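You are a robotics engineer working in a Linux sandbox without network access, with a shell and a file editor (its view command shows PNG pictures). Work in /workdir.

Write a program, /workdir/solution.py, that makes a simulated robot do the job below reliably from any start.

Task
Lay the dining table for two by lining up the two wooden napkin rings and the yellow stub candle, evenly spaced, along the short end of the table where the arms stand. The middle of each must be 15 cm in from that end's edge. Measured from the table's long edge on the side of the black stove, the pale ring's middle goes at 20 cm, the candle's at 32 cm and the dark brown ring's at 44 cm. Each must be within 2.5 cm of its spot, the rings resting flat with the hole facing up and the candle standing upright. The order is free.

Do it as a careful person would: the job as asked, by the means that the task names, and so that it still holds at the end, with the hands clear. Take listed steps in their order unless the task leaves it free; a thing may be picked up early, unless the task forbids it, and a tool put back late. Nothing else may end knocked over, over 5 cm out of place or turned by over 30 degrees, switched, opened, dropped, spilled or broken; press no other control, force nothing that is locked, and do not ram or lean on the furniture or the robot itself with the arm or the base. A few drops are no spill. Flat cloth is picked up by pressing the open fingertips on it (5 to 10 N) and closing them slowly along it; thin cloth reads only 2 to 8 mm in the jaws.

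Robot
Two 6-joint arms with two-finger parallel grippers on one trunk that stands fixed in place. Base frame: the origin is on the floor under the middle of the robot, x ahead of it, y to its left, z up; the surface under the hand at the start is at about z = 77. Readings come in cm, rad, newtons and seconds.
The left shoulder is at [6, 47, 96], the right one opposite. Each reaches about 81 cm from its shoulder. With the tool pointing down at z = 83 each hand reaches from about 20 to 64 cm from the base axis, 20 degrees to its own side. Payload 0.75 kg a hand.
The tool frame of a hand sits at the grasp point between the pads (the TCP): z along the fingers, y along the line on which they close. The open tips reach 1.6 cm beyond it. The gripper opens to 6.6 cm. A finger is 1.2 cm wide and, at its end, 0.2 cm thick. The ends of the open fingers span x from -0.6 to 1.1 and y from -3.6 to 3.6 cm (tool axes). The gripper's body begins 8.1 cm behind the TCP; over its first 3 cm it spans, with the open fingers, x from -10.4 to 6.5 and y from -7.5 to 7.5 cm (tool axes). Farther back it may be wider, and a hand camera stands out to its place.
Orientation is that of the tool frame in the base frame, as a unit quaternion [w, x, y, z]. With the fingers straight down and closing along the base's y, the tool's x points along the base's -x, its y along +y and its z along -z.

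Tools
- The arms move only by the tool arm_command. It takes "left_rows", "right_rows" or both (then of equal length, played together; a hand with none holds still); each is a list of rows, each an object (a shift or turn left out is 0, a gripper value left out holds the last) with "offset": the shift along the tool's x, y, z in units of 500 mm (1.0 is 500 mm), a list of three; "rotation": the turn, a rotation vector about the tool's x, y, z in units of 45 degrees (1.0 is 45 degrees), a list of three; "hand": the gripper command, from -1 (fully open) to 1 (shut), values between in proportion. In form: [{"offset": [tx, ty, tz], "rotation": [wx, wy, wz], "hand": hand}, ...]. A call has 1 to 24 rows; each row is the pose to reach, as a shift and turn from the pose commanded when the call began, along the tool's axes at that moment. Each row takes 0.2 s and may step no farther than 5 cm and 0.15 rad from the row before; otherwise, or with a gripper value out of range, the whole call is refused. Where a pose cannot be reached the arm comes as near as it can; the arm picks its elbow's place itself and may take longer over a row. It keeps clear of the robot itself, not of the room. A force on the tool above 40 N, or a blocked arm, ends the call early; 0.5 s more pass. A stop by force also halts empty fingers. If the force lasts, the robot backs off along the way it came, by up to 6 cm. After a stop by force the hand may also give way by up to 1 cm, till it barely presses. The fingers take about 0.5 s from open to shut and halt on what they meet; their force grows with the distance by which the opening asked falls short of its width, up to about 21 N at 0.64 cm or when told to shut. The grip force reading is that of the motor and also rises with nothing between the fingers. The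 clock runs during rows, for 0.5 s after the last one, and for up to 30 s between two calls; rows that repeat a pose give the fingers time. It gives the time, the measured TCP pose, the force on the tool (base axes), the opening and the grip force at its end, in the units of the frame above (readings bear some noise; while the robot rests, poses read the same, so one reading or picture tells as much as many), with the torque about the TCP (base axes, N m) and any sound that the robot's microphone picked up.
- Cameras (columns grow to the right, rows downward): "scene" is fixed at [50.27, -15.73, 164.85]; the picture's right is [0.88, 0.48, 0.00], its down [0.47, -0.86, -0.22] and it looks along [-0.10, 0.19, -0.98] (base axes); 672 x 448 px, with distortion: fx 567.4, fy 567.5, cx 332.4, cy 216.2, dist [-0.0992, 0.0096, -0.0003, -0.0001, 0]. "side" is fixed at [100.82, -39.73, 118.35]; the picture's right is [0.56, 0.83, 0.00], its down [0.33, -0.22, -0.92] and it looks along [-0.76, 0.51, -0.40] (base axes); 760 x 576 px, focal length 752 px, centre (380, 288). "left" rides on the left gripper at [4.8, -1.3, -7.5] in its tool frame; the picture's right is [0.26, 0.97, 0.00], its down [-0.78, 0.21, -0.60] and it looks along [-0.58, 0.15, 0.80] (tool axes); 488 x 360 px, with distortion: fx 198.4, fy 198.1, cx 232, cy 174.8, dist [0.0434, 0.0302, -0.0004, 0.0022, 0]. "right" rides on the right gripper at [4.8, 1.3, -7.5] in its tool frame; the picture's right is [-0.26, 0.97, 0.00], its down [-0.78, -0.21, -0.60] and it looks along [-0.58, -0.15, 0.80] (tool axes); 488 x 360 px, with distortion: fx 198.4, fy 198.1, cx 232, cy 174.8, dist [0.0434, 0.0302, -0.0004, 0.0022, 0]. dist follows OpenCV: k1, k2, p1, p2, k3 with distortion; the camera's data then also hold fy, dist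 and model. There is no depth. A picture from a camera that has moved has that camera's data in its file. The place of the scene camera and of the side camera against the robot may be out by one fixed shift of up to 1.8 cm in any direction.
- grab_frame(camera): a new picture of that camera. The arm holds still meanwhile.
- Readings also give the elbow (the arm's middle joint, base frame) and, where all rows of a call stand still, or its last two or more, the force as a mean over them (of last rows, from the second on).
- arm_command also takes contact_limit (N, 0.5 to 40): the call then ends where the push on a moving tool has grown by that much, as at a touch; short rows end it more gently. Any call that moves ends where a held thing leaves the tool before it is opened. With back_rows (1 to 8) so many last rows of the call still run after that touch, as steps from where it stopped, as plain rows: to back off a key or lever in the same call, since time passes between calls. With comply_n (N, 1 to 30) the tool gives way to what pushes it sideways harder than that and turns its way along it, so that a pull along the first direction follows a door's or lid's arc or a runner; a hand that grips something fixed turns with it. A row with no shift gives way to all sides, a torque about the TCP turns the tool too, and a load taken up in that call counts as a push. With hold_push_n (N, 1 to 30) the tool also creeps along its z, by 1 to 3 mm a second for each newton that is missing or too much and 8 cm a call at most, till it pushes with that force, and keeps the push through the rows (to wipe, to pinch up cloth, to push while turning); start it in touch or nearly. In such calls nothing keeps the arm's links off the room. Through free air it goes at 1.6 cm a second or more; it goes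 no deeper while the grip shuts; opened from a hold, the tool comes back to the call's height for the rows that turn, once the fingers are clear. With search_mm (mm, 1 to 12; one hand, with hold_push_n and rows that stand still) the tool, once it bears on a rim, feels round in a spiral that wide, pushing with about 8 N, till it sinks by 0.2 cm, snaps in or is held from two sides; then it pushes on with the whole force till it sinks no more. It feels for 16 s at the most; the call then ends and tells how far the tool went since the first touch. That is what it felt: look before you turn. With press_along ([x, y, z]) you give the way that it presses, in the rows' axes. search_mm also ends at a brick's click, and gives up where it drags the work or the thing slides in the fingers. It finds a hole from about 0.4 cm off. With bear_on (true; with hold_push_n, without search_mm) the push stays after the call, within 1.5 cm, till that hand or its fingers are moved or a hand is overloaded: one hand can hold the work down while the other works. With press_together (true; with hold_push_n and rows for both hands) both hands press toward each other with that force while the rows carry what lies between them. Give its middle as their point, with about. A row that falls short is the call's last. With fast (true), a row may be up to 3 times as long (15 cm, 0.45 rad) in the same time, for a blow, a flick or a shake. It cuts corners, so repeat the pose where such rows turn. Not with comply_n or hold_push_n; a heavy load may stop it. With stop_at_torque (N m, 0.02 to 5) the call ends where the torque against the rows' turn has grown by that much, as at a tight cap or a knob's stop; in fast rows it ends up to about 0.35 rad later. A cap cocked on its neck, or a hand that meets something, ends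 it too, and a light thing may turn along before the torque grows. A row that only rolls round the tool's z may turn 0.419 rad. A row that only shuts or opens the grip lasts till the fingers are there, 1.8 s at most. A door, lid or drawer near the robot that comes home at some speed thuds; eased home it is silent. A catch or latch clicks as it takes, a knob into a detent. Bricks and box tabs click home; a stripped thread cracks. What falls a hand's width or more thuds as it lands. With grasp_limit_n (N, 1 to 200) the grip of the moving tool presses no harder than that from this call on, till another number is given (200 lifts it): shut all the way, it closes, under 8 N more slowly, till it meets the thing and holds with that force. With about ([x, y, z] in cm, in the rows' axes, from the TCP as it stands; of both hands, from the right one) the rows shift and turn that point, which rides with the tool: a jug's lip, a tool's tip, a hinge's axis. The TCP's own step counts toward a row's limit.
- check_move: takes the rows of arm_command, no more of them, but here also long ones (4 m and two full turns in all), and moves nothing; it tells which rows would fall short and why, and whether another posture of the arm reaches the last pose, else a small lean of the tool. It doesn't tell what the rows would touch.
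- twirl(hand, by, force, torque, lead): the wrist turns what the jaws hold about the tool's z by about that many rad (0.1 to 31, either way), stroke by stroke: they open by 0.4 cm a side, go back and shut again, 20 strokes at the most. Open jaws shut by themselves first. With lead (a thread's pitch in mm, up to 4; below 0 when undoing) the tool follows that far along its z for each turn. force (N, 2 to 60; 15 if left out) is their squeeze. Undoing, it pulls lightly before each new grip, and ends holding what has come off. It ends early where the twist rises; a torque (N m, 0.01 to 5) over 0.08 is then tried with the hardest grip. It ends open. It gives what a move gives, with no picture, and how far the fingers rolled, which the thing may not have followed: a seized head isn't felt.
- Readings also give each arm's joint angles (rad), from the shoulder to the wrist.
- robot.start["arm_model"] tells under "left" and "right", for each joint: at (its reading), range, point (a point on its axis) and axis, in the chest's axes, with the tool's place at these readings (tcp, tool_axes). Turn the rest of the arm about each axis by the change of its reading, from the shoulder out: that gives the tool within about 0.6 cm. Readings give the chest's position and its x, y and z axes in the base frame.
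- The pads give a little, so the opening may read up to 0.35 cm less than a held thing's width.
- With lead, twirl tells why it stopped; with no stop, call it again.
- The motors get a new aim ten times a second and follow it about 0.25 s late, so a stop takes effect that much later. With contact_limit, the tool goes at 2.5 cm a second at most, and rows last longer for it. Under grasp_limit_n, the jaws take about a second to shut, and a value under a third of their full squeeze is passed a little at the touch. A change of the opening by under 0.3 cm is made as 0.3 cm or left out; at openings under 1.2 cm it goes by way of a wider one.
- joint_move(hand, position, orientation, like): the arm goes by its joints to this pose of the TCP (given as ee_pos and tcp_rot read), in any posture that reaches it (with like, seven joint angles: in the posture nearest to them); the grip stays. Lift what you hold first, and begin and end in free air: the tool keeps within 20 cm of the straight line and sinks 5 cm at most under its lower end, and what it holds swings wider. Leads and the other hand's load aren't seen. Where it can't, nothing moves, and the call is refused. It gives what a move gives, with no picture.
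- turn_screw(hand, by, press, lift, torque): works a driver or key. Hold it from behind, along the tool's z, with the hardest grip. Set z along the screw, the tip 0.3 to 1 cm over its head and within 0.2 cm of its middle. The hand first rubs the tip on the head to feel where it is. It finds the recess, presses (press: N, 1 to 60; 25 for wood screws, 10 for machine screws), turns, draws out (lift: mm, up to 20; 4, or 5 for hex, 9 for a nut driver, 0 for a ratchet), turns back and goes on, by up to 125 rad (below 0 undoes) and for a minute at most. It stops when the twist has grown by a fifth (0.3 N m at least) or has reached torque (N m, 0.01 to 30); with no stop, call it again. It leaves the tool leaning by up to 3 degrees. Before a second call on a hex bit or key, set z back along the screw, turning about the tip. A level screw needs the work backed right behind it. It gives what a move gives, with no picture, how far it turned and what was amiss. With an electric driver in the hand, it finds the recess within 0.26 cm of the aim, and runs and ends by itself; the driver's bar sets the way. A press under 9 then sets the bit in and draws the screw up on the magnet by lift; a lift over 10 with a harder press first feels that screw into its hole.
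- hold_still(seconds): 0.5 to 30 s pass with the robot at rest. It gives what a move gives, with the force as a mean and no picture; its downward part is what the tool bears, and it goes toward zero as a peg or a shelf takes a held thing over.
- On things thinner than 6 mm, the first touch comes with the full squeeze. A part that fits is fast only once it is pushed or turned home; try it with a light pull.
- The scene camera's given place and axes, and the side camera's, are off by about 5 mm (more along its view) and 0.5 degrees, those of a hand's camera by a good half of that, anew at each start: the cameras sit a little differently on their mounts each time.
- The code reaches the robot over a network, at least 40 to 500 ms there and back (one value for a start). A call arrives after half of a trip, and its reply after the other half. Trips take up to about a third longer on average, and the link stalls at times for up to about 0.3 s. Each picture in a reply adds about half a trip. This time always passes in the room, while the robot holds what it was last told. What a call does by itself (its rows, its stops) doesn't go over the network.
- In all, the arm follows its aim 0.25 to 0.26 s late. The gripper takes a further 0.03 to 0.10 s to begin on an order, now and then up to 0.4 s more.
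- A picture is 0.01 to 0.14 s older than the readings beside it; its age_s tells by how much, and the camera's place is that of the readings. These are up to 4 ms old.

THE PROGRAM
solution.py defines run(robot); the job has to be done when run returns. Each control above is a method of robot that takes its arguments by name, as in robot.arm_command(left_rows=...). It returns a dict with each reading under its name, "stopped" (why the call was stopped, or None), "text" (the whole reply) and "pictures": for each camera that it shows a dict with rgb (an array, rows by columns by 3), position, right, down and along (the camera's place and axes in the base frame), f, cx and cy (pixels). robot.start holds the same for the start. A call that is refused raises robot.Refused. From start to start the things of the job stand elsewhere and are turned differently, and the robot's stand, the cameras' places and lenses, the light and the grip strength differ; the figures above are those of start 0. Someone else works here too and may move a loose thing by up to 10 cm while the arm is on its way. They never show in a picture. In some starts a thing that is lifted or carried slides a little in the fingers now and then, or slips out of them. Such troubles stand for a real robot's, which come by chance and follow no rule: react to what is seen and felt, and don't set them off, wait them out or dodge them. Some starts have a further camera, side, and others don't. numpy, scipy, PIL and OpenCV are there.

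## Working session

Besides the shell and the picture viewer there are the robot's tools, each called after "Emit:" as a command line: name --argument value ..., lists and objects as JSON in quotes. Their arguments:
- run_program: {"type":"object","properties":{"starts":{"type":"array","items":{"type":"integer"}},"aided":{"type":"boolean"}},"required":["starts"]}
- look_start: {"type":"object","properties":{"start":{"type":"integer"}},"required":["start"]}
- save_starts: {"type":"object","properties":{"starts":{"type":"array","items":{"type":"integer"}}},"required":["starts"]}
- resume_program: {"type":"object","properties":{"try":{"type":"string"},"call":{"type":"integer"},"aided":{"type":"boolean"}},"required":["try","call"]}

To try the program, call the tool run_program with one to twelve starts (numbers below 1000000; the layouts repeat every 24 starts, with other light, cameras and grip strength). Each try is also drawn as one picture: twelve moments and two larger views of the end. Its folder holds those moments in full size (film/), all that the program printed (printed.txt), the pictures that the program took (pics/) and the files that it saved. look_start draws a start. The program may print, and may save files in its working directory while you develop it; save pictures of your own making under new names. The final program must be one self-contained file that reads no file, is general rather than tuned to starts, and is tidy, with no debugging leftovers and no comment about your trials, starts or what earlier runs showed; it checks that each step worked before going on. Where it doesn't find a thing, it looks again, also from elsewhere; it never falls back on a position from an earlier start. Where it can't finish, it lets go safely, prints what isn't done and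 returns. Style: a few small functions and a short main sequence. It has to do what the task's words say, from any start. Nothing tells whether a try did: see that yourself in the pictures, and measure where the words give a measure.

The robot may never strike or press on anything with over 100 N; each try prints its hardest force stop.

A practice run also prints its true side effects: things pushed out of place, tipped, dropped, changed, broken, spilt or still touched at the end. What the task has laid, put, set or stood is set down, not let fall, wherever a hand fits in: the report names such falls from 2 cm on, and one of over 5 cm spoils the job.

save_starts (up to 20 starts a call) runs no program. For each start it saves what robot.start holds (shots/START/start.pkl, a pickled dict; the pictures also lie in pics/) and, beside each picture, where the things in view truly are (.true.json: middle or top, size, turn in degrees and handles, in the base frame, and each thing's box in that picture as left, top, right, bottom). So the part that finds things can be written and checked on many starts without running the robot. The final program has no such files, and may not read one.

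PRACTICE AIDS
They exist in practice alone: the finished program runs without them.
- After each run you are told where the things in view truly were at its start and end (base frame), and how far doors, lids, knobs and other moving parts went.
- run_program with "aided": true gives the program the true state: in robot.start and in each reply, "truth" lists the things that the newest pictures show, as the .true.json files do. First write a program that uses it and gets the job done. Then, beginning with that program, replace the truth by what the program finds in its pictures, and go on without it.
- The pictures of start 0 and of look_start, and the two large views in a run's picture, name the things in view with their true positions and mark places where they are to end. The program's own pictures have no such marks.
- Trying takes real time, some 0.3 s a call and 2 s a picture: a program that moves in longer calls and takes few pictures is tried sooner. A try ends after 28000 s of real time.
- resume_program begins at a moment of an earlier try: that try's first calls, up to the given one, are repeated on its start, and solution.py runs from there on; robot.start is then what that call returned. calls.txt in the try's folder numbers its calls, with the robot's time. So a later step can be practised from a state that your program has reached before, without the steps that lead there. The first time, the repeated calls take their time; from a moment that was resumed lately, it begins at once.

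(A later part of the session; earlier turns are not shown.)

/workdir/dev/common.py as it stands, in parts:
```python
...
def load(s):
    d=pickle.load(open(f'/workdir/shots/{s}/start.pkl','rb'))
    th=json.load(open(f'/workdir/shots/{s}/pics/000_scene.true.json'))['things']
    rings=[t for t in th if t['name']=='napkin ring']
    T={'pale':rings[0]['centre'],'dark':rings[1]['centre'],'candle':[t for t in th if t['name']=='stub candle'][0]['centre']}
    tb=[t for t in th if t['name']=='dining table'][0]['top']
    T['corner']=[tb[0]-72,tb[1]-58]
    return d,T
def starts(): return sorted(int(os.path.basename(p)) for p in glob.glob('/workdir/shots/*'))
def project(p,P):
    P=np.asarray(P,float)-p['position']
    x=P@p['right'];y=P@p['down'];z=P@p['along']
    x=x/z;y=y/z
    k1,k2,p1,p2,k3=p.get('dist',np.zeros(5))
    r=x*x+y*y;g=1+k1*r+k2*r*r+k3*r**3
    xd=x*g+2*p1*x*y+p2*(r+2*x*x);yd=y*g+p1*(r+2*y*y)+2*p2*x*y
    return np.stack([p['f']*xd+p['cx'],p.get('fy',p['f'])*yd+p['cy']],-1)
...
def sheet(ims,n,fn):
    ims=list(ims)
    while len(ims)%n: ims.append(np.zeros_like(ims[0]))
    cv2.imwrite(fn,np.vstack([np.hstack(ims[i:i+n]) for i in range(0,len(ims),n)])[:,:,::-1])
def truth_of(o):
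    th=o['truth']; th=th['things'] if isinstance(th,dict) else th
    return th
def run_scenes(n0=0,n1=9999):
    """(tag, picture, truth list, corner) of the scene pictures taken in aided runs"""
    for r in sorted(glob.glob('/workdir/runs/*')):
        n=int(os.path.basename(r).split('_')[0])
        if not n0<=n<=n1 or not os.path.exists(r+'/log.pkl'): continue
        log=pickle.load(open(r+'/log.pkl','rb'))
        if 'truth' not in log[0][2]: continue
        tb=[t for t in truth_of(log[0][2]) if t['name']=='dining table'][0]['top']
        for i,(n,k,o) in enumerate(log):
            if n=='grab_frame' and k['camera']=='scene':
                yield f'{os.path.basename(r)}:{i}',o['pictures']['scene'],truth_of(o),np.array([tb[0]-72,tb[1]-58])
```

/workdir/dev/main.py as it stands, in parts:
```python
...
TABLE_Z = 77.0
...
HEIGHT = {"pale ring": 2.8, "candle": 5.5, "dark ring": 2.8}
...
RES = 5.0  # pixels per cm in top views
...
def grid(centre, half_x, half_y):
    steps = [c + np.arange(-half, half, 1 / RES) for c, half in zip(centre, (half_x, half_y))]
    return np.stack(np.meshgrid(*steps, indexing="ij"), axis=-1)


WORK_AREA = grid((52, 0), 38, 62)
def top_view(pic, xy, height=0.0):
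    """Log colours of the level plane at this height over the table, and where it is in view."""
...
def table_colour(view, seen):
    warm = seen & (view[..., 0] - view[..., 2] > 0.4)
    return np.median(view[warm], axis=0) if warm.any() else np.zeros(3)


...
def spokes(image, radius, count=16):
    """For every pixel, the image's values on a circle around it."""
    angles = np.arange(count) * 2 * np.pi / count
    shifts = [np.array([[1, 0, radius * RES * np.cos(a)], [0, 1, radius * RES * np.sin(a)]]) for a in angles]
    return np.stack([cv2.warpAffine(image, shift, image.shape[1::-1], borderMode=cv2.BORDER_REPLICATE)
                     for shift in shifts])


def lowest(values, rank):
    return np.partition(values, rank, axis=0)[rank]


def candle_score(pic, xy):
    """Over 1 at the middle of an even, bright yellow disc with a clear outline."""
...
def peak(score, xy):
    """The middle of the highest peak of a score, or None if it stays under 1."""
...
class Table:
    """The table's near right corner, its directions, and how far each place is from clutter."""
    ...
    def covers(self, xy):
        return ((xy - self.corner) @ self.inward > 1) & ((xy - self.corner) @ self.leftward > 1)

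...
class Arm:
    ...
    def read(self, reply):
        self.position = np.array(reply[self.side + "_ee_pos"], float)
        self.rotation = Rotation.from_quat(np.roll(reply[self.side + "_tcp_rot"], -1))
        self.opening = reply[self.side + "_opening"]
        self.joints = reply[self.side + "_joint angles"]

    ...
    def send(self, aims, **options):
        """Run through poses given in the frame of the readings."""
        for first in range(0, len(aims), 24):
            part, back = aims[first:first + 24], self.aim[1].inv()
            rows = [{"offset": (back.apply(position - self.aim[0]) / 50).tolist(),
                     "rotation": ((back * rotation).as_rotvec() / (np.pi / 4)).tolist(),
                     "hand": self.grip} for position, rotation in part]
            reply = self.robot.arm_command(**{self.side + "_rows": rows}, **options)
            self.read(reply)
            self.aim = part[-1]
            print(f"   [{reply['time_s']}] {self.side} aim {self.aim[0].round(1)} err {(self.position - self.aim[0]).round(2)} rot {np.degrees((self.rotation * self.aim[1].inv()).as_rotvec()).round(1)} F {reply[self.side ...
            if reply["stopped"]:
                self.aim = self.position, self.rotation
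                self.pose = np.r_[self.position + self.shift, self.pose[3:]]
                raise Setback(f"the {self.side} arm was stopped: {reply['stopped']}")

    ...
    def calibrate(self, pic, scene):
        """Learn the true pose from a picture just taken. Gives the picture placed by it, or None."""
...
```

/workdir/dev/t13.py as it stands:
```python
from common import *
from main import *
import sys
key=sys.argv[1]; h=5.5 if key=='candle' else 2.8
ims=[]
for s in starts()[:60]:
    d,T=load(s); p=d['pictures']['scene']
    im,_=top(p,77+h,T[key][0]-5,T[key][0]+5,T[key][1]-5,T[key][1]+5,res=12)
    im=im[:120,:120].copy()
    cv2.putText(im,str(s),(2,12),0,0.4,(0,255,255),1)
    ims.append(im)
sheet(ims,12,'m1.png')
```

View /workdir/dev/m1.png

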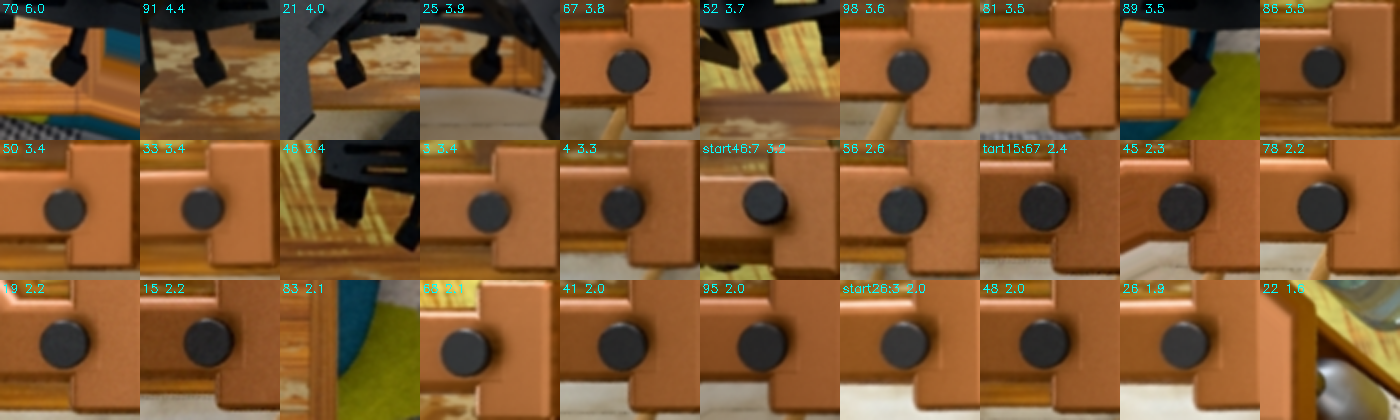

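```bash
cd /workdir/dev; sed -i 's/T\[key\]\[0\]+5,/T[key][0]+5.2,/; s/T\[key\]\[1\]+5,/T[key][1]+5.2,/' t13.py; python3 t13.py dark; cp m1.png m2.png; python3 t13.py pale
```

```text
(no output)
```

View /workdir/dev/m2.png

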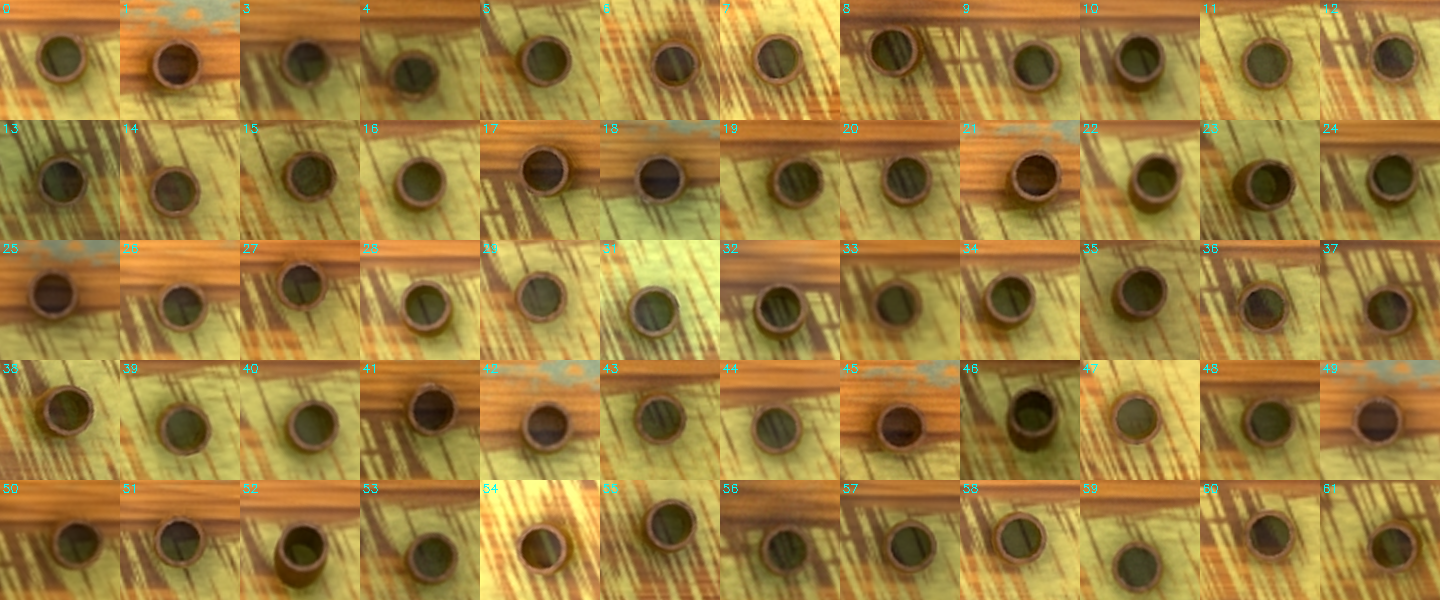

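View /workdir/dev/m1.png

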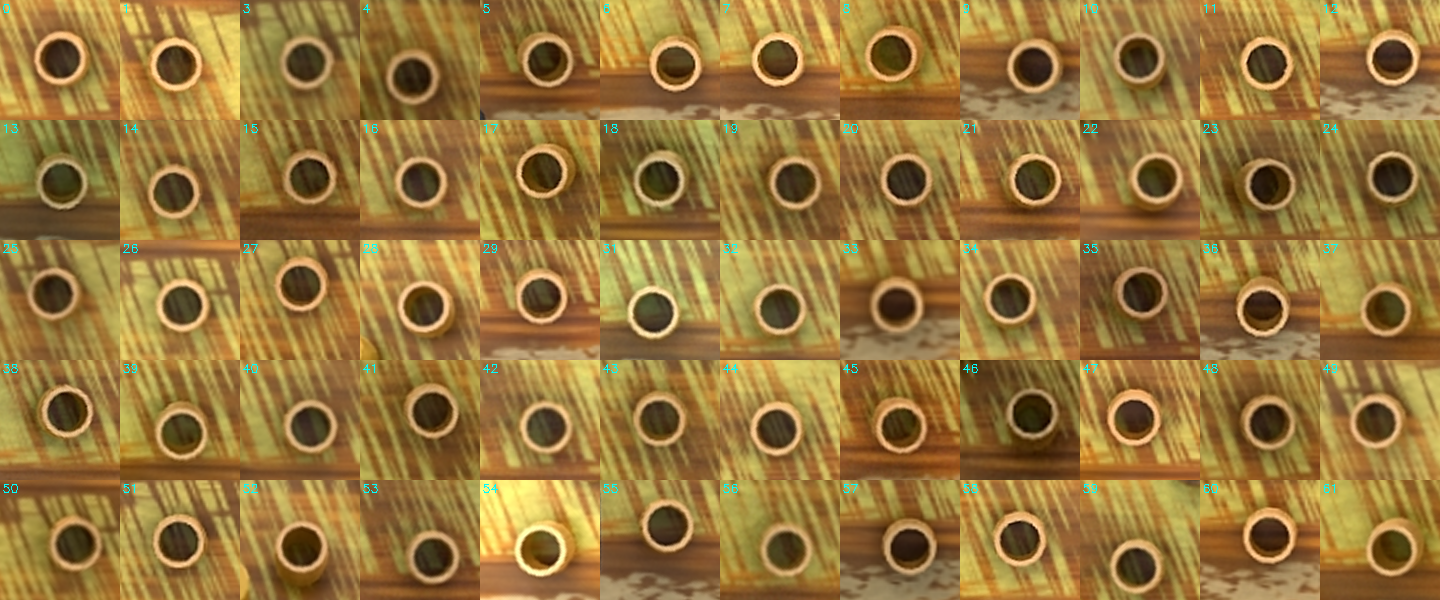

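```bash
cd /workdir/dev; cat > t14.py <<'EOF'
# collect close hand pictures with truth from aided logs
from common import *
import main
from main import *
out=[]
for r in sorted(glob.glob('/workdir/runs/*')):
    if not os.path.exists(r+'/log.pkl'): continue
    if int(os.path.basename(r)[:3])<7: continue
    log=pickle.load(open(r+'/log.pkl','rb'))
    scene=None;last=log[0][2]
    for i,(n,k,o) in enumerate(log):
        if n=='arm_command': last=o
        if n=='grab_frame' and k['camera']=='scene': scene=o['pictures']['scene']
        elif n=='grab_frame' and 'truth' in o:
            side=k['camera'];p=o['pictures'][side]
            tcp=np.array(last[side+'_ee_pos'])
            for t in truth_of(o):
                if t['name'] in('stub candle','napkin ring') and np.linalg.norm(np.array(t['centre'])-tcp)<13:
                    out.append(dict(tag=f'{os.path.basename(r)[4:]}:{i}',pic=p,scene=scene,name=t['name'],centre=t['centre'],tcp=tcp,opening=last[side+'_opening'],side=side))
pickle.dump(out,open('close.pkl','wb'))
ims=[]
for o in out:
    if o['name']=='stub candle':
        im=o['pic']['rgb'][::-1,::-1].copy(); im=cv2.resize(im,None,fx=0.55,fy=0.55,interpolation=cv2.INTER_AREA)
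        cv2.putText(im,o['tag'][5:],(2,12),0,0.4,(0,255,255),1); ims.append(im)
print(len(out),len(ims))
sheet(ims[:30],6,'m1.png')
EOF
python3 t14.py
```

```text
157 66
```

View /workdir/dev/m1.png

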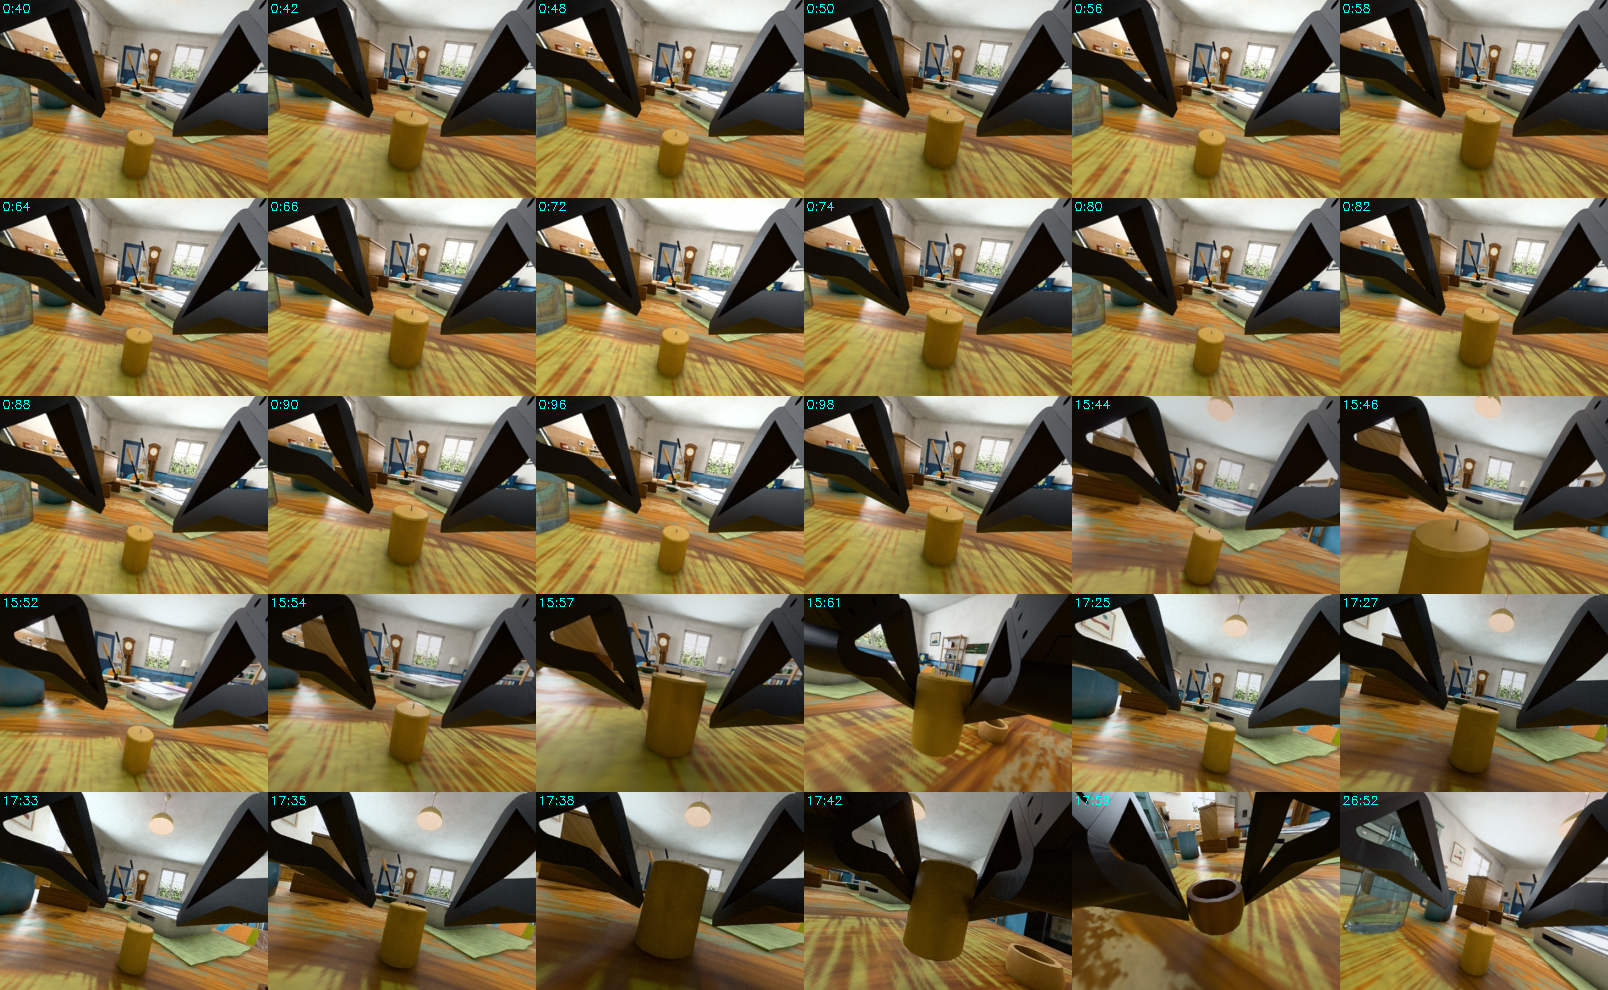

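```bash
cd /workdir/dev; cat > scenes.py <<'EOF'
from common import *
from main import *
def items(n0=7):
    """tag, scene picture, {name: true centre}, corner"""
    for s in starts():
        d,T=load(s); yield str(s),d['pictures']['scene'],{'pale ring':T['pale'],'dark ring':T['dark'],'candle':T['candle']},np.array(T['corner'])
    for tag,p,th,c in run_scenes(n0):
        r=[t['centre'] for t in th if t['name']=='napkin ring']; k=[t['centre'] for t in th if t['name']=='stub candle']
        if len(r)==2 and k: yield tag,p,{'pale ring':r[0],'dark ring':r[1],'candle':k[0]},c
def crop(p,xy,h,label,half=6):
    v,_=top_view(p,grid(xy,half,half),h)
    n=int(2*half*RES)
    im=cv2.resize(np.clip(np.exp(v)-8,0,255).astype(np.uint8)[:n,:n][::-1,::-1],(130,130),interpolation=cv2.INTER_CUBIC)
    cv2.putText(im,label,(2,12),0,0.4,(0,255,255),1); return im
EOF
cat > t15.py <<'EOF'
from scenes import *
def feats(p,xy):
    view,seen=top_view(p,xy,2.8); view=view-table_colour(view,seen)
    w=np.float32([1,1,0.5])
    rim=spokes(view,1.9); hole=spokes(view,1.2); out=spokes(view,2.6); far=spokes(view,3.2)
    col=np.median(rim,axis=0)
    F=dict(contrast=lowest(rim[...,0]-hole[...,0],2),cmean=(rim[...,0]-hole[...,0]).mean(0),
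      uneven=lowest(np.linalg.norm((rim-col)*w,axis=-1),-3),shade=col[...,0],rg=col[...,0]-col[...,1],gb=col[...,1]-col[...,2],
      hole=hole[...,0].mean(0),hole_rb=(hole[...,0]-hole[...,2]).mean(0),around=lowest(far[...,0]-hole[...,0],2),
      ridge=(rim[...,0]-0.5*hole[...,0]-0.5*out[...,0]).mean(0),
      inner=(spokes(view[...,0].copy(),1.75)-spokes(view[...,0].copy(),1.35)).mean(0),
      outer=(spokes(view[...,0].copy(),2.3)-spokes(view[...,0].copy(),1.9)).mean(0))
    return F
R={'pale ring':[],'dark ring':[]}
for tag,p,T,c in items():
    for n in R:
        xy=grid(T[n][:2],6,6); F=feats(p,xy)
        s=F['cmean']*(np.linalg.norm(xy-T[n][:2],axis=-1)<1.6)
        i=np.unravel_index(s.argmax(),s.shape)
        R[n].append((tag,{k:float(v[i]) for k,v in F.items()}))
for n in R:
    print(n,len(R[n]))
    for k in R[n][0][1]:
        v=np.array([r[1][k] for r in R[n]]); o=np.argsort(v)
        print(f'  {k:9s}',np.percentile(v,[0,2,10,50,90,98,100]).round(2),R[n][o[0]][0],R[n][o[-1]][0])
EOF
time python3 t15.py
```

```text
pale ring 157
  contrast  [-0.24  0.57  0.66  0.86  1.    1.07  1.09] 59 9
  cmean     [0.32 0.81 0.89 0.99 1.07 1.15 1.2 ] 59 24
  uneven    [0.03 0.04 0.05 0.1  0.18 0.23 1.01] 22 59
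  shade     [-0.15  0.1   0.14  0.2   0.27  0.32  0.33] 99 15
  rg        [-0.15 -0.15 -0.14 -0.07 -0.    0.01  0.03] 54 99
  gb        [-0.4  -0.36 -0.33 -0.27 -0.2  -0.14  0.05] 95 99
  hole      [-1.01 -0.96 -0.91 -0.8  -0.66 -0.57 -0.51] 24 59
  hole_rb   [-0.23 -0.21 -0.13  0.15  0.45  0.6   0.94] 42 52
  around    [-0.16  0.13  0.33  0.51  0.68  0.72  0.75] 59 007_start0:7
  ridge     [0.09 0.55 0.62 0.68 0.74 0.79 0.81] 99 96
  inner     [0.16 0.58 0.66 0.75 0.83 0.87 0.91] 99 96
  outer     [-0.34 -0.3  -0.28 -0.23 -0.18 -0.15  0.16] 6 99
dark ring 157
  contrast  [0.05 0.27 0.33 0.42 0.52 0.58 0.63] 59 91
  cmean     [0.34 0.42 0.45 0.56 0.7  0.78 0.85] 59 89
  uneven    [0.07 0.08 0.1  0.17 0.36 0.46 0.9 ] 008_start15:96 99
  shade     [-0.52 -0.43 -0.42 -0.35 -0.29 -0.26 -0.24] 99 008_start28:89
  rg        [-0.06 -0.05 -0.03  0.05  0.1   0.12  0.14] 24 83
  gb        [-0.3  -0.29 -0.26 -0.18 -0.09 -0.06  0.03] 66 96
  hole      [-1.23 -1.15 -1.06 -0.92 -0.75 -0.74 -0.7 ] 52 008_start7:51
  hole_rb   [-0.34 -0.29 -0.17  0.13  0.47  0.66  0.76] 51 89
  around    [0.3  0.36 0.46 0.6  0.71 0.77 0.82] 008_start28:89 69
  ridge     [0.04 0.1  0.13 0.22 0.3  0.35 0.39] 59 89
  inner     [0.19 0.29 0.31 0.39 0.49 0.55 0.62] 59 89
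  outer     [-0.02  0.02  0.05  0.1   0.15  0.18  0.2 ] 32 99
real	0m2.510s
user	0m2.554s
sys	0m0.116s
```

```bash
cd /workdir/dev; cat > t16.py <<'EOF'
from scenes import *
def ring_score(pic, xy, name):
    view, seen = top_view(pic, xy, HEIGHT[name])
    view = view - table_colour(view, seen)
    hole, rim, around = (spokes(view, radius) for radius in (1.25, 1.85, 2.6))
    red, green, blue = np.moveaxis(rim.mean(axis=0), -1, 0)
    step = lowest((rim - hole)[..., 0], 2)
    ridge = (2 * rim - hole - around)[..., 0].mean(axis=0)
    wooden = (abs(red - green) < 0.25) & (green - blue > -0.55)
    if name == "pale ring":
        return np.minimum(step / 0.35, ridge/0.5) * (red > -0.08) * wooden * seen
    return np.minimum(step / 0.15, ridge/0.1) * (red < -0.08) * (red>-0.8)*wooden * seen
if __name__=='__main__':
  for n in ('dark ring','pale ring','candle'):
    F=[];TR=[]
    for tag,p,T,c in items():
        sc=(ring_score(p,WORK_AREA,n) if n!='candle' else candle_score(p,WORK_AREA))*Table(c,np.array([1.,0])).covers(WORK_AREA)
        near=np.linalg.norm(WORK_AREA-T[n][:2],axis=-1)<2.5
        TR.append(((sc*near).max(),tag,crop(p,T[n][:2],HEIGHT[n],f'{tag[-9:]} {(sc*near).max():.1f}')))
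        sc=sc*~near; i=np.unravel_index(sc.argmax(),sc.shape)
        F.append((sc[i],tag,crop(p,WORK_AREA[i],HEIGHT[n],f'{tag[-9:]} {sc[i]:.1f}')))
    F.sort(key=lambda f:-f[0]); TR.sort(key=lambda f:f[0])
    print(n,'true',np.percentile([t[0] for t in TR],[0,2,5,10,50]).round(2),'false',np.percentile([t[0] for t in F],[50,90,98,100]).round(2))
    sheet([t[2] for t in TR[:10]]+[f[2] for f in F[:10]],10,f'm_{n[0]}.png')
  cv2.imwrite('m1.png',np.vstack([cv2.imread(f'm_{k}.png') for k in 'dpc']))
EOF
time python3 t16.py
```

```text
dark ring true [1.07 1.51 1.76 1.96 2.78] false [1.91 3.38 5.41 8.43]
pale ring true [1.53 1.72 1.75 1.79 2.25] false [0.16 0.22 0.29 0.37]
candle true [0.   1.29 1.91 2.22 3.65] false [0.63 0.79 0.9  1.  ]
real	1m51.648s
user	1m52.302s
sys	0m14.539s
```

View /workdir/dev/m1.png

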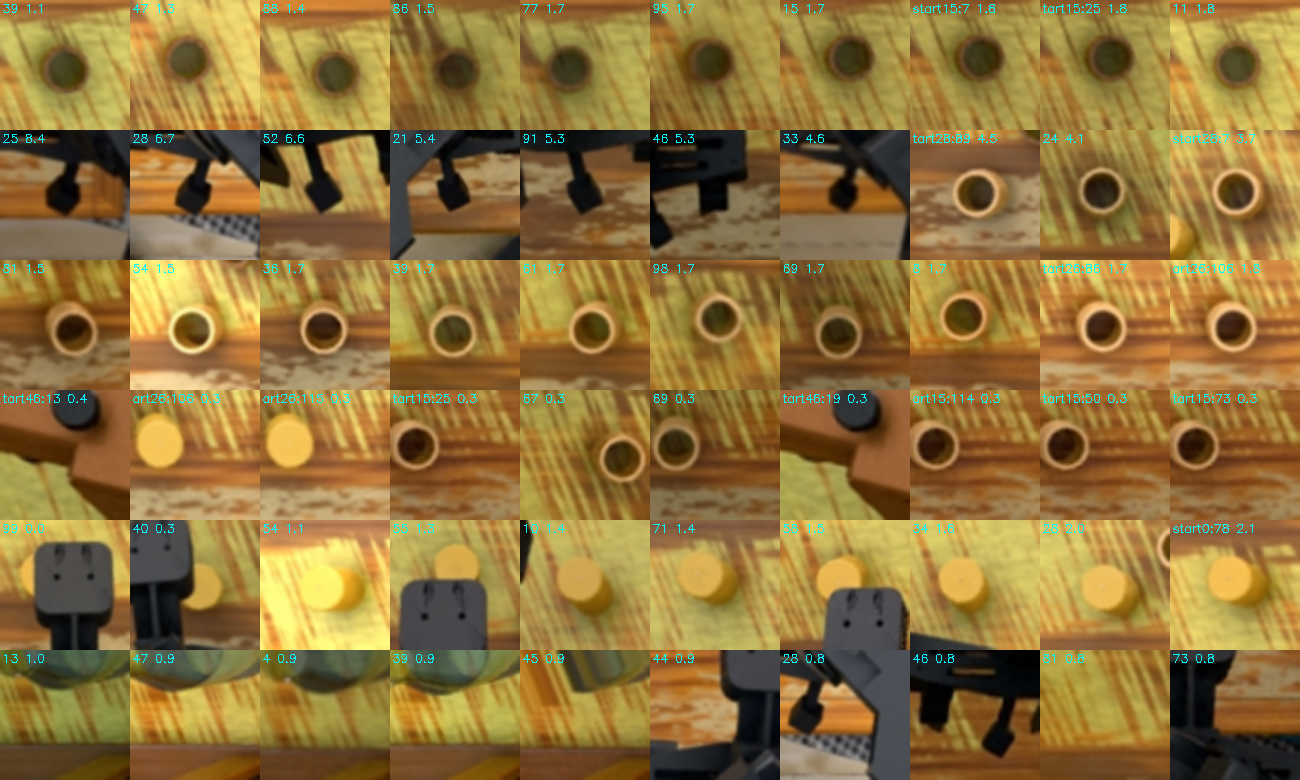

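```bash
cd /workdir/dev; cat > replay.py <<'EOF'
"""calibrated close hand pictures from aided logs -> close.pkl"""
from common import *
import main, types, sys, contextlib, io
from main import *
out=[]
for r in sorted(glob.glob('/workdir/runs/*')):
    if not os.path.exists(r+'/log.pkl') or int(os.path.basename(r)[:3])<int(sys.argv[1]): continue
    log=pickle.load(open(r+'/log.pkl','rb'))
    st=log[0][2]
    if 'truth' not in st: continue
    rb=types.SimpleNamespace(start=st); arms={s:Arm(rb,s) for s in('left','right')}
    scene=st['pictures']['scene']; offset=None
    with contextlib.redirect_stdout(io.StringIO()):
      for a in arms.values(): a.calibrate(st['pictures'][a.side],scene)
      for i,(n,k,o) in enumerate(log):
        if n=='arm_command':
            for a in arms.values(): a.read(o)
        if n=='grab_frame' and k['camera']=='scene':
            scene=o['pictures']['scene']
            if offset is None:
                t=[t for t in truth_of(o) if t['name']=='napkin ring'][0]['centre']
                xy=grid(t[:2],5,5); offset=peak(ring_score(scene,xy,'pale ring'),xy)-t[:2]
        elif n=='grab_frame':
            a=arms[k['camera']]; p,ok=a.calibrate(o['pictures'][a.side],scene)
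            tilt=np.degrees(np.arccos(-a.rotation.apply([0,0,1])[2]))
            for t in truth_of(o):
                if t['name'] in('stub candle','napkin ring') and np.linalg.norm(np.array(t['centre'])-a.position)<22 and a.opening>6:
                    out.append(dict(tag=f'{os.path.basename(r)[4:]}:{i}',pic=p,ok=ok,name=t['name'],place=np.array(t['centre'][:2])+offset,dist=np.linalg.norm(np.array(t['centre'])-a.position),tilt=tilt))
pickle.dump(out,open('close.pkl','wb')); print(len(out))
EOF
time python3 replay.py 7
cat > t17.py <<'EOF'
from common import *
from main import *
def colours(pic, points):
    u, v = project(pic, points)
    image = cv2.GaussianBlur(np.log(pic["rgb"].astype(np.float32) + 8), (0, 0), 0.7)
    flat = [w.reshape(len(w), -1).astype(np.float32) for w in (u, v)]
    return cv2.remap(image, *flat, cv2.INTER_LINEAR, borderMode=cv2.BORDER_REPLICATE).reshape(points.shape)
def silhouette(pic, xy, grow):
    view = xy[..., None, :] - pic["position"][:2]
    away = np.arctan2(view[..., 1], view[..., 0])
    edge = np.pi/2+np.arcsin(np.minimum(2.0 / np.linalg.norm(view, axis=-1), 1))
    turns = np.r_[np.linspace(-0.7, 0.7, 6), np.full(6, 1.0), np.full(6, -1.0)]
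    angles = np.concatenate([away + turns * edge, away + np.pi + turns[:6]*(np.pi-edge)], axis=-1)
    wall = np.linspace(0.6, 4.9, 6)
    heights = np.r_[np.full(6, 5.5+grow), wall, wall, np.full(6, -grow)]
    return np.stack(np.broadcast_arrays(xy[..., :1] + (2.0 + grow) * np.cos(angles), xy[..., 1:] + (2.0 + grow) * np.sin(angles), TABLE_Z + heights), axis=-1)
def sil_score(pic,xy):
    core, inner, outer = (colours(pic, silhouette(pic, xy, g)) for g in (-0.6,-0.2, 0.2))
    w=np.float32([1,1,0.5])
    def chroma(c): return np.stack([c[...,0]-c[...,1],0.5*(c[...,1]-c[...,2]),0.3*c[...,1]],-1)
    edge=np.linalg.norm(chroma(inner-outer),axis=-1); flat=np.linalg.norm(chroma(inner-core),axis=-1)
    rg=inner[...,0]-inner[...,1]
    even=np.abs(rg-np.median(rg,axis=-1,keepdims=True))
    s=edge/(edge+2*flat+even+0.03)
    return s.mean(-1)
if __name__=='__main__':
  D=[o for o in pickle.load(open('close.pkl','rb')) if o['name']=='stub candle' and o['dist']>3.5]
  ims=[]
  for o in D:
    xy=grid(o['place'],9,9); sc=sil_score(o['pic'],xy); d=np.linalg.norm(xy-o['place'],axis=-1)
    s=sc*(d<2.5); i=np.unravel_index(s.argmax(),s.shape)
    print(o['tag'],o['ok'],f"d{o['dist']:.0f} t{o['tilt']:.0f} s {s.max():.2f} false {(sc*(d>4)).max():.2f}",(xy[i]-o['place']).round(1))
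EOF
python3 t17.py
```

```text
227
start0:11 True d21 t18 s 0.53 false 0.43 [0.4 0.6]
start0:13 False d19 t17 s 0.52 false 0.48 [0.2 0.2]
start0:40 True d11 t41 s 0.64 false 0.44 [-0.   0.4]
start0:42 True d6 t40 s 0.67 false 0.46 [-0.   0.2]
start0:48 True d11 t40 s 0.67 false 0.43 [0.2 0.2]
start0:50 True d6 t40 s 0.67 false 0.47 [-0.   0.2]
start0:56 True d11 t40 s 0.62 false 0.44 [-0.   0.2]
start0:58 True d6 t40 s 0.66 false 0.46 [0.2 0.4]
start0:64 True d11 t40 s 0.65 false 0.43 [-0.2  0.2]
start0:66 True d6 t40 s 0.67 false 0.47 [-0.   0.2]
start0:72 True d11 t40 s 0.66 false 0.44 [-0.   0.4]
start0:74 True d6 t40 s 0.68 false 0.44 [0.2 0.4]
start0:80 True d11 t40 s 0.64 false 0.42 [-0.   0.2]
start0:82 True d6 t40 s 0.66 false 0.46 [0.2 0.4]
start0:88 True d11 t40 s 0.64 false 0.43 [0.2 0.2]
start0:90 True d6 t39 s 0.66 false 0.46 [-0.   0.2]
start0:96 True d11 t40 s 0.65 false 0.43 [-0.   0.2]
start0:98 True d6 t40 s 0.64 false 0.45 [-0.   0.2]
start15:11 True d20 t25 s 0.57 false 0.46 [0.4 0.2]
start15:16 False d18 t26 s 0.61 false 0.53 [0.8 0.4]
start15:32 False d20 t30 s 0.36 false 0.46 [-2.4 -0.2]
start15:44 True d9 t50 s 0.67 false 0.46 [ 1.2 -0.2]
start15:46 False d5 t50 s 0.51 false 0.53 [0.2 0.2]
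start15:52 True d11 t40 s 0.63 false 0.42 [ 0.2 -0. ]
start15:54 True d6 t40 s 0.62 false 0.46 [0.4 0.2]
start17:9 True d21 t13 s 0.58 false 0.42 [0.4 0.4]
start17:11 True d19 t13 s 0.56 false 0.45 [1.6 1.4]
start17:13 False d17 t14 s 0.58 false 0.50 [0.8 0.6]
start17:25 True d10 t57 s 0.59 false 0.47 [ 0.8 -0.2]
start17:27 False d5 t57 s 0.61 false 0.48 [-0.4 -0. ]
start17:33 True d11 t57 s 0.67 false 0.45 [ 0.4 -0. ]
start17:35 False d5 t57 s 0.64 false 0.48 [-0.   0.2]
start17:50 True d19 t23 s 0.15 false 0.51 [-0.2 -2. ]
start17:52 True d18 t24 s 0.00 false 0.40 [ 2.4 -0.6]
start17:55 False d19 t24 s 0.00 false 0.31 [-9. -9.]
start26:37 True d22 t39 s 0.36 false 0.38 [1.4 1.8]
start26:40 False d18 t39 s 0.39 false 0.45 [-0.2 -0.2]
start26:52 True d12 t56 s 0.66 false 0.43 [0.2 0.2]
start26:54 False d7 t54 s 0.60 false 0.49 [0.2 0.4]
start26:60 True d12 t54 s 0.67 false 0.42 [0.2 0.2]
start26:62 False d7 t54 s 0.61 false 0.49 [0.4 0.2]
start26:79 True d12 t9 s 0.53 false 0.52 [-0.2 -0. ]
start26:82 True d6 t10 s 0.56 false 0.51 [-0.2 -0. ]
start26:88 True d11 t10 s 0.52 false 0.56 [-0.   0.2]
start26:91 True d5 t10 s 0.57 false 0.48 [-0.2 -0. ]
start26:108 True d11 t10 s 0.54 false 0.46 [-0.2 -0. ]
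start26:111 True d5 t10 s 0.55 false 0.41 [-0.2 -0. ]
start26:117 True d11 t9 s 0.54 false 0.55 [-0.2 -0. ]
start26:120 True d6 t10 s 0.55 false 0.52 [-0.2 -0. ]
start28:9 True d14 t29 s 0.45 false 0.46 [-0.2  0.4]
start28:11 True d11 t30 s 0.40 false 0.40 [-0.4  0.4]
start28:14 False d8 t30 s 0.39 false 0.39 [-1.   0.8]
start28:28 True d12 t20 s 0.54 false 0.60 [-0.2  0.2]
start28:30 True d6 t19 s 0.58 false 0.59 [-0. -0.]
start28:36 True d12 t20 s 0.53 false 0.63 [-0. -0.]
start28:38 True d6 t19 s 0.57 false 0.63 [-0.2  0.2]
start28:55 True d15 t29 s 0.20 false 0.53 [ 0.4 -0.2]
start28:57 True d13 t29 s 0.23 false 0.56 [ 2.2 -0. ]
start28:60 False d15 t29 s 0.07 false 0.48 [2.  1.4]
start28:75 True d13 t36 s 0.37 false 0.39 [-0.2 -1.4]
start28:78 True d12 t35 s 0.23 false 0.67 [-1.8 -1. ]
start28:80 False d13 t35 s 0.17 false 0.66 [2.2 0.6]
start28:91 True d19 t44 s 0.42 false 0.47 [ 0.2 -0.4]
start28:95 True d17 t44 s 0.42 false 0.45 [0.6 0.2]
start28:100 False d17 t43 s 0.32 false 0.45 [ 2.  -0.6]
start7:9 True d17 t28 s 0.53 false 0.41 [-0.   0.2]
start7:12 True d12 t27 s 0.60 false 0.46 [-0.   0.2]
start7:15 False d10 t27 s 0.52 false 0.52 [0.6 1. ]
start7:30 True d21 t35 s 0.34 false 0.38 [ 2.2 -0. ]
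start7:53 True d11 t21 s 0.56 false 0.61 [-0.2  0.2]
start7:56 True d6 t21 s 0.59 false 0.64 [-0.2  0.2]
start7:62 True d12 t21 s 0.57 false 0.58 [-0.2  0.2]
start7:65 True d6 t21 s 0.57 false 0.66 [-0.2 -0. ]
real	0m27.341s
user	0m25.416s
sys	0m2.522s
```

```bash
cd /workdir/dev; cat > t18.py <<'EOF'
from t17 import *
def sil2(pic,xy):
    middle,core, inner, outer = (colours(pic, silhouette(pic, xy, g)) for g in (-1.3,-0.6,-0.2, 0.2))
    def chroma(c): return np.stack([c[...,0]-c[...,1],0.3*(c[...,1]-c[...,2]),0.2*c[...,1]],-1)
    edge=np.linalg.norm(chroma(inner-outer),axis=-1); flat=np.linalg.norm(chroma(inner-core),axis=-1)
    body=np.concatenate([middle,core,inner],-2); rg=body[...,0]-body[...,1]; gb=np.median(body[...,1]-body[...,2],axis=-1)
    m=np.median(rg,axis=-1)
    even=np.percentile(np.abs(rg-m[...,None]),80,axis=-1)
    return np.percentile(edge,30,axis=-1),np.median(flat,axis=-1),even,m,gb
if __name__=='__main__':
  D=[o for o in pickle.load(open('close.pkl','rb')) if o['name']=='stub candle' and 3.5<o['dist']<12.5 and not o['tag'].startswith(('start0:5','start0:6','start0:7','start0:8','start28:7','start28:1'))]
  for o in D:
    xy=grid(o['place'],9,9); e,f,ev,m,gb=sil2(o['pic'],xy); d=np.linalg.norm(xy-o['place'],axis=-1)
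    sc=e/(f+ev+0.01)*(gb>0.5)*(m>0.12)
    s=sc*(d<2.5); i=np.unravel_index(s.argmax(),s.shape)
    print(o['tag'],o['ok'],f"d{o['dist']:.0f} t{o['tilt']:.0f} s {s.max():.2f} false {(sc*(d>4)).max():.2f}",(xy[i]-o['place']).round(1),np.round([e[i],f[i],ev[i],m[i],gb[i]],2))
EOF
python3 t18.py
```

```text
start0:40 True d11 t41 s 1.91 false 0.68 [-0.   0.4] [0.27 0.03 0.1  0.32 1.9 ]
start0:42 True d6 t40 s 1.80 false 0.70 [-0.   0.2] [0.25 0.04 0.09 0.34 1.95]
start0:48 True d11 t40 s 1.75 false 0.61 [-0.2  0.2] [0.25 0.04 0.1  0.32 1.96]
start0:90 True d6 t39 s 2.10 false 0.61 [-0.   0.2] [0.25 0.03 0.08 0.34 1.99]
start0:96 True d11 t40 s 1.84 false 0.63 [-0.2  0.4] [0.28 0.05 0.09 0.32 1.95]
start0:98 True d6 t40 s 2.01 false 0.58 [-0.   0.2] [0.24 0.03 0.08 0.33 1.96]
start15:44 True d9 t50 s 1.58 false 0.64 [ 0.6 -0.2] [0.23 0.04 0.09 0.35 1.86]
start15:46 False d5 t50 s 0.62 false 0.56 [0.2 0.2] [0.08 0.03 0.1  0.34 1.94]
start15:52 True d11 t40 s 1.44 false 0.62 [-0.2  0.2] [0.25 0.05 0.12 0.32 1.95]
start15:54 True d6 t40 s 1.86 false 0.54 [-0.   0.4] [0.24 0.04 0.07 0.33 1.93]
start17:25 True d10 t57 s 2.25 false 0.56 [ 0.2 -0. ] [0.19 0.05 0.03 0.31 1.96]
start17:27 False d5 t57 s 3.09 false 0.59 [-0.8 -0. ] [0.29 0.06 0.03 0.32 1.89]
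start17:33 True d11 t57 s 3.03 false 0.43 [ 0.4 -0. ] [0.21 0.03 0.03 0.31 1.99]
start17:35 False d5 t57 s 3.81 false 0.57 [-0.6  0.2] [0.28 0.04 0.02 0.32 1.93]
start26:52 True d12 t56 s 2.41 false 0.51 [-0. -0.] [0.23 0.06 0.03 0.33 1.89]
start26:54 False d7 t54 s 3.85 false 0.54 [0.4 0.4] [0.26 0.04 0.01 0.34 1.97]
start26:60 True d12 t54 s 2.39 false 0.59 [-0. -0.] [0.21 0.04 0.04 0.34 1.91]
start26:62 False d7 t54 s 3.45 false 0.54 [0.8 0.4] [0.2  0.03 0.01 0.34 1.97]
start26:79 True d12 t9 s 1.16 false 1.56 [1.2 1.4] [0.06 0.02 0.02 0.2  0.77]
start26:82 True d6 t10 s 1.14 false 1.54 [-0.2 -0. ] [0.14 0.03 0.08 0.29 1.51]
start26:88 True d11 t10 s 1.24 false 2.10 [1.2 1.6] [0.06 0.01 0.02 0.21 0.76]
start26:91 True d5 t10 s 1.18 false 1.21 [-0.   0.2] [0.13 0.03 0.07 0.27 1.47]
start26:108 True d11 t10 s 1.10 false 1.16 [-0.4 -0. ] [0.14 0.05 0.07 0.25 1.27]
start26:111 True d5 t10 s 1.18 false 0.79 [-0.2  0.2] [0.14 0.03 0.07 0.28 1.58]
start26:117 True d11 t9 s 0.99 false 2.25 [1.4 0.8] [0.05 0.01 0.03 0.21 0.79]
start26:120 True d6 t10 s 1.12 false 0.95 [-0.2  0.2] [0.13 0.04 0.07 0.27 1.54]
start28:28 True d12 t20 s 1.12 false 3.39 [-0.2 -0. ] [0.13 0.05 0.06 0.31 1.36]
start28:30 True d6 t19 s 1.32 false 4.28 [-0.   0.2] [0.12 0.02 0.06 0.32 1.59]
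start28:36 True d12 t20 s 1.25 false 4.44 [-0.2 -0. ] [0.14 0.04 0.06 0.32 1.38]
start28:38 True d6 t19 s 1.22 false 2.19 [-0.   0.2] [0.14 0.03 0.07 0.33 1.63]
start7:12 True d12 t27 s 2.01 false 0.67 [-0.2 -0. ] [0.21 0.05 0.04 0.4  1.85]
start7:15 False d10 t27 s 2.27 false 0.85 [0.8 1.2] [0.23 0.06 0.03 0.42 1.94]
start7:53 True d11 t21 s 1.21 false 3.81 [-0.2  0.4] [0.13 0.03 0.07 0.29 1.24]
start7:56 True d6 t21 s 1.32 false 5.00 [-0. -0.] [0.15 0.03 0.07 0.3  1.54]
start7:62 True d12 t21 s 1.26 false 1.14 [-0.2 -0. ] [0.15 0.05 0.06 0.28 1.4 ]
start7:65 True d6 t21 s 1.23 false 2.26 [-0. -0.] [0.16 0.03 0.09 0.31 1.66]
```

```bash
cd /workdir/dev; cat > t19.py <<'EOF'
from t18 import *
D={o['tag']:o for o in pickle.load(open('close.pkl','rb')) if o['name']=='stub candle'}
ims=[]
for t in ['start28:28','start28:30','start7:56','start26:117','start26:82','start15:46']:
    o=D[t]; xy=grid(o['place'],9,9); e,f,ev,m,gb=sil2(o['pic'],xy); d=np.linalg.norm(xy-o['place'],axis=-1)
    sc=e/(f+ev+0.01)*(gb>0.5)*(m>0.12); im=o['pic']['rgb'].copy()
    for mask,col in((d<2.5,(0,0,255)),(d>4,(255,0,0))):
        i=np.unravel_index((sc*mask).argmax(),sc.shape)
        u,v=project(o['pic'],silhouette(o['pic'],xy[i],0))
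        for a,b in zip(u,v): cv2.circle(im,(int(a),int(b)),1,col,-1)
    ims.append(im[::-1,::-1])
sheet(ims,3,'m1.png')
EOF
python3 t19.py
```

```text
(no output)
```

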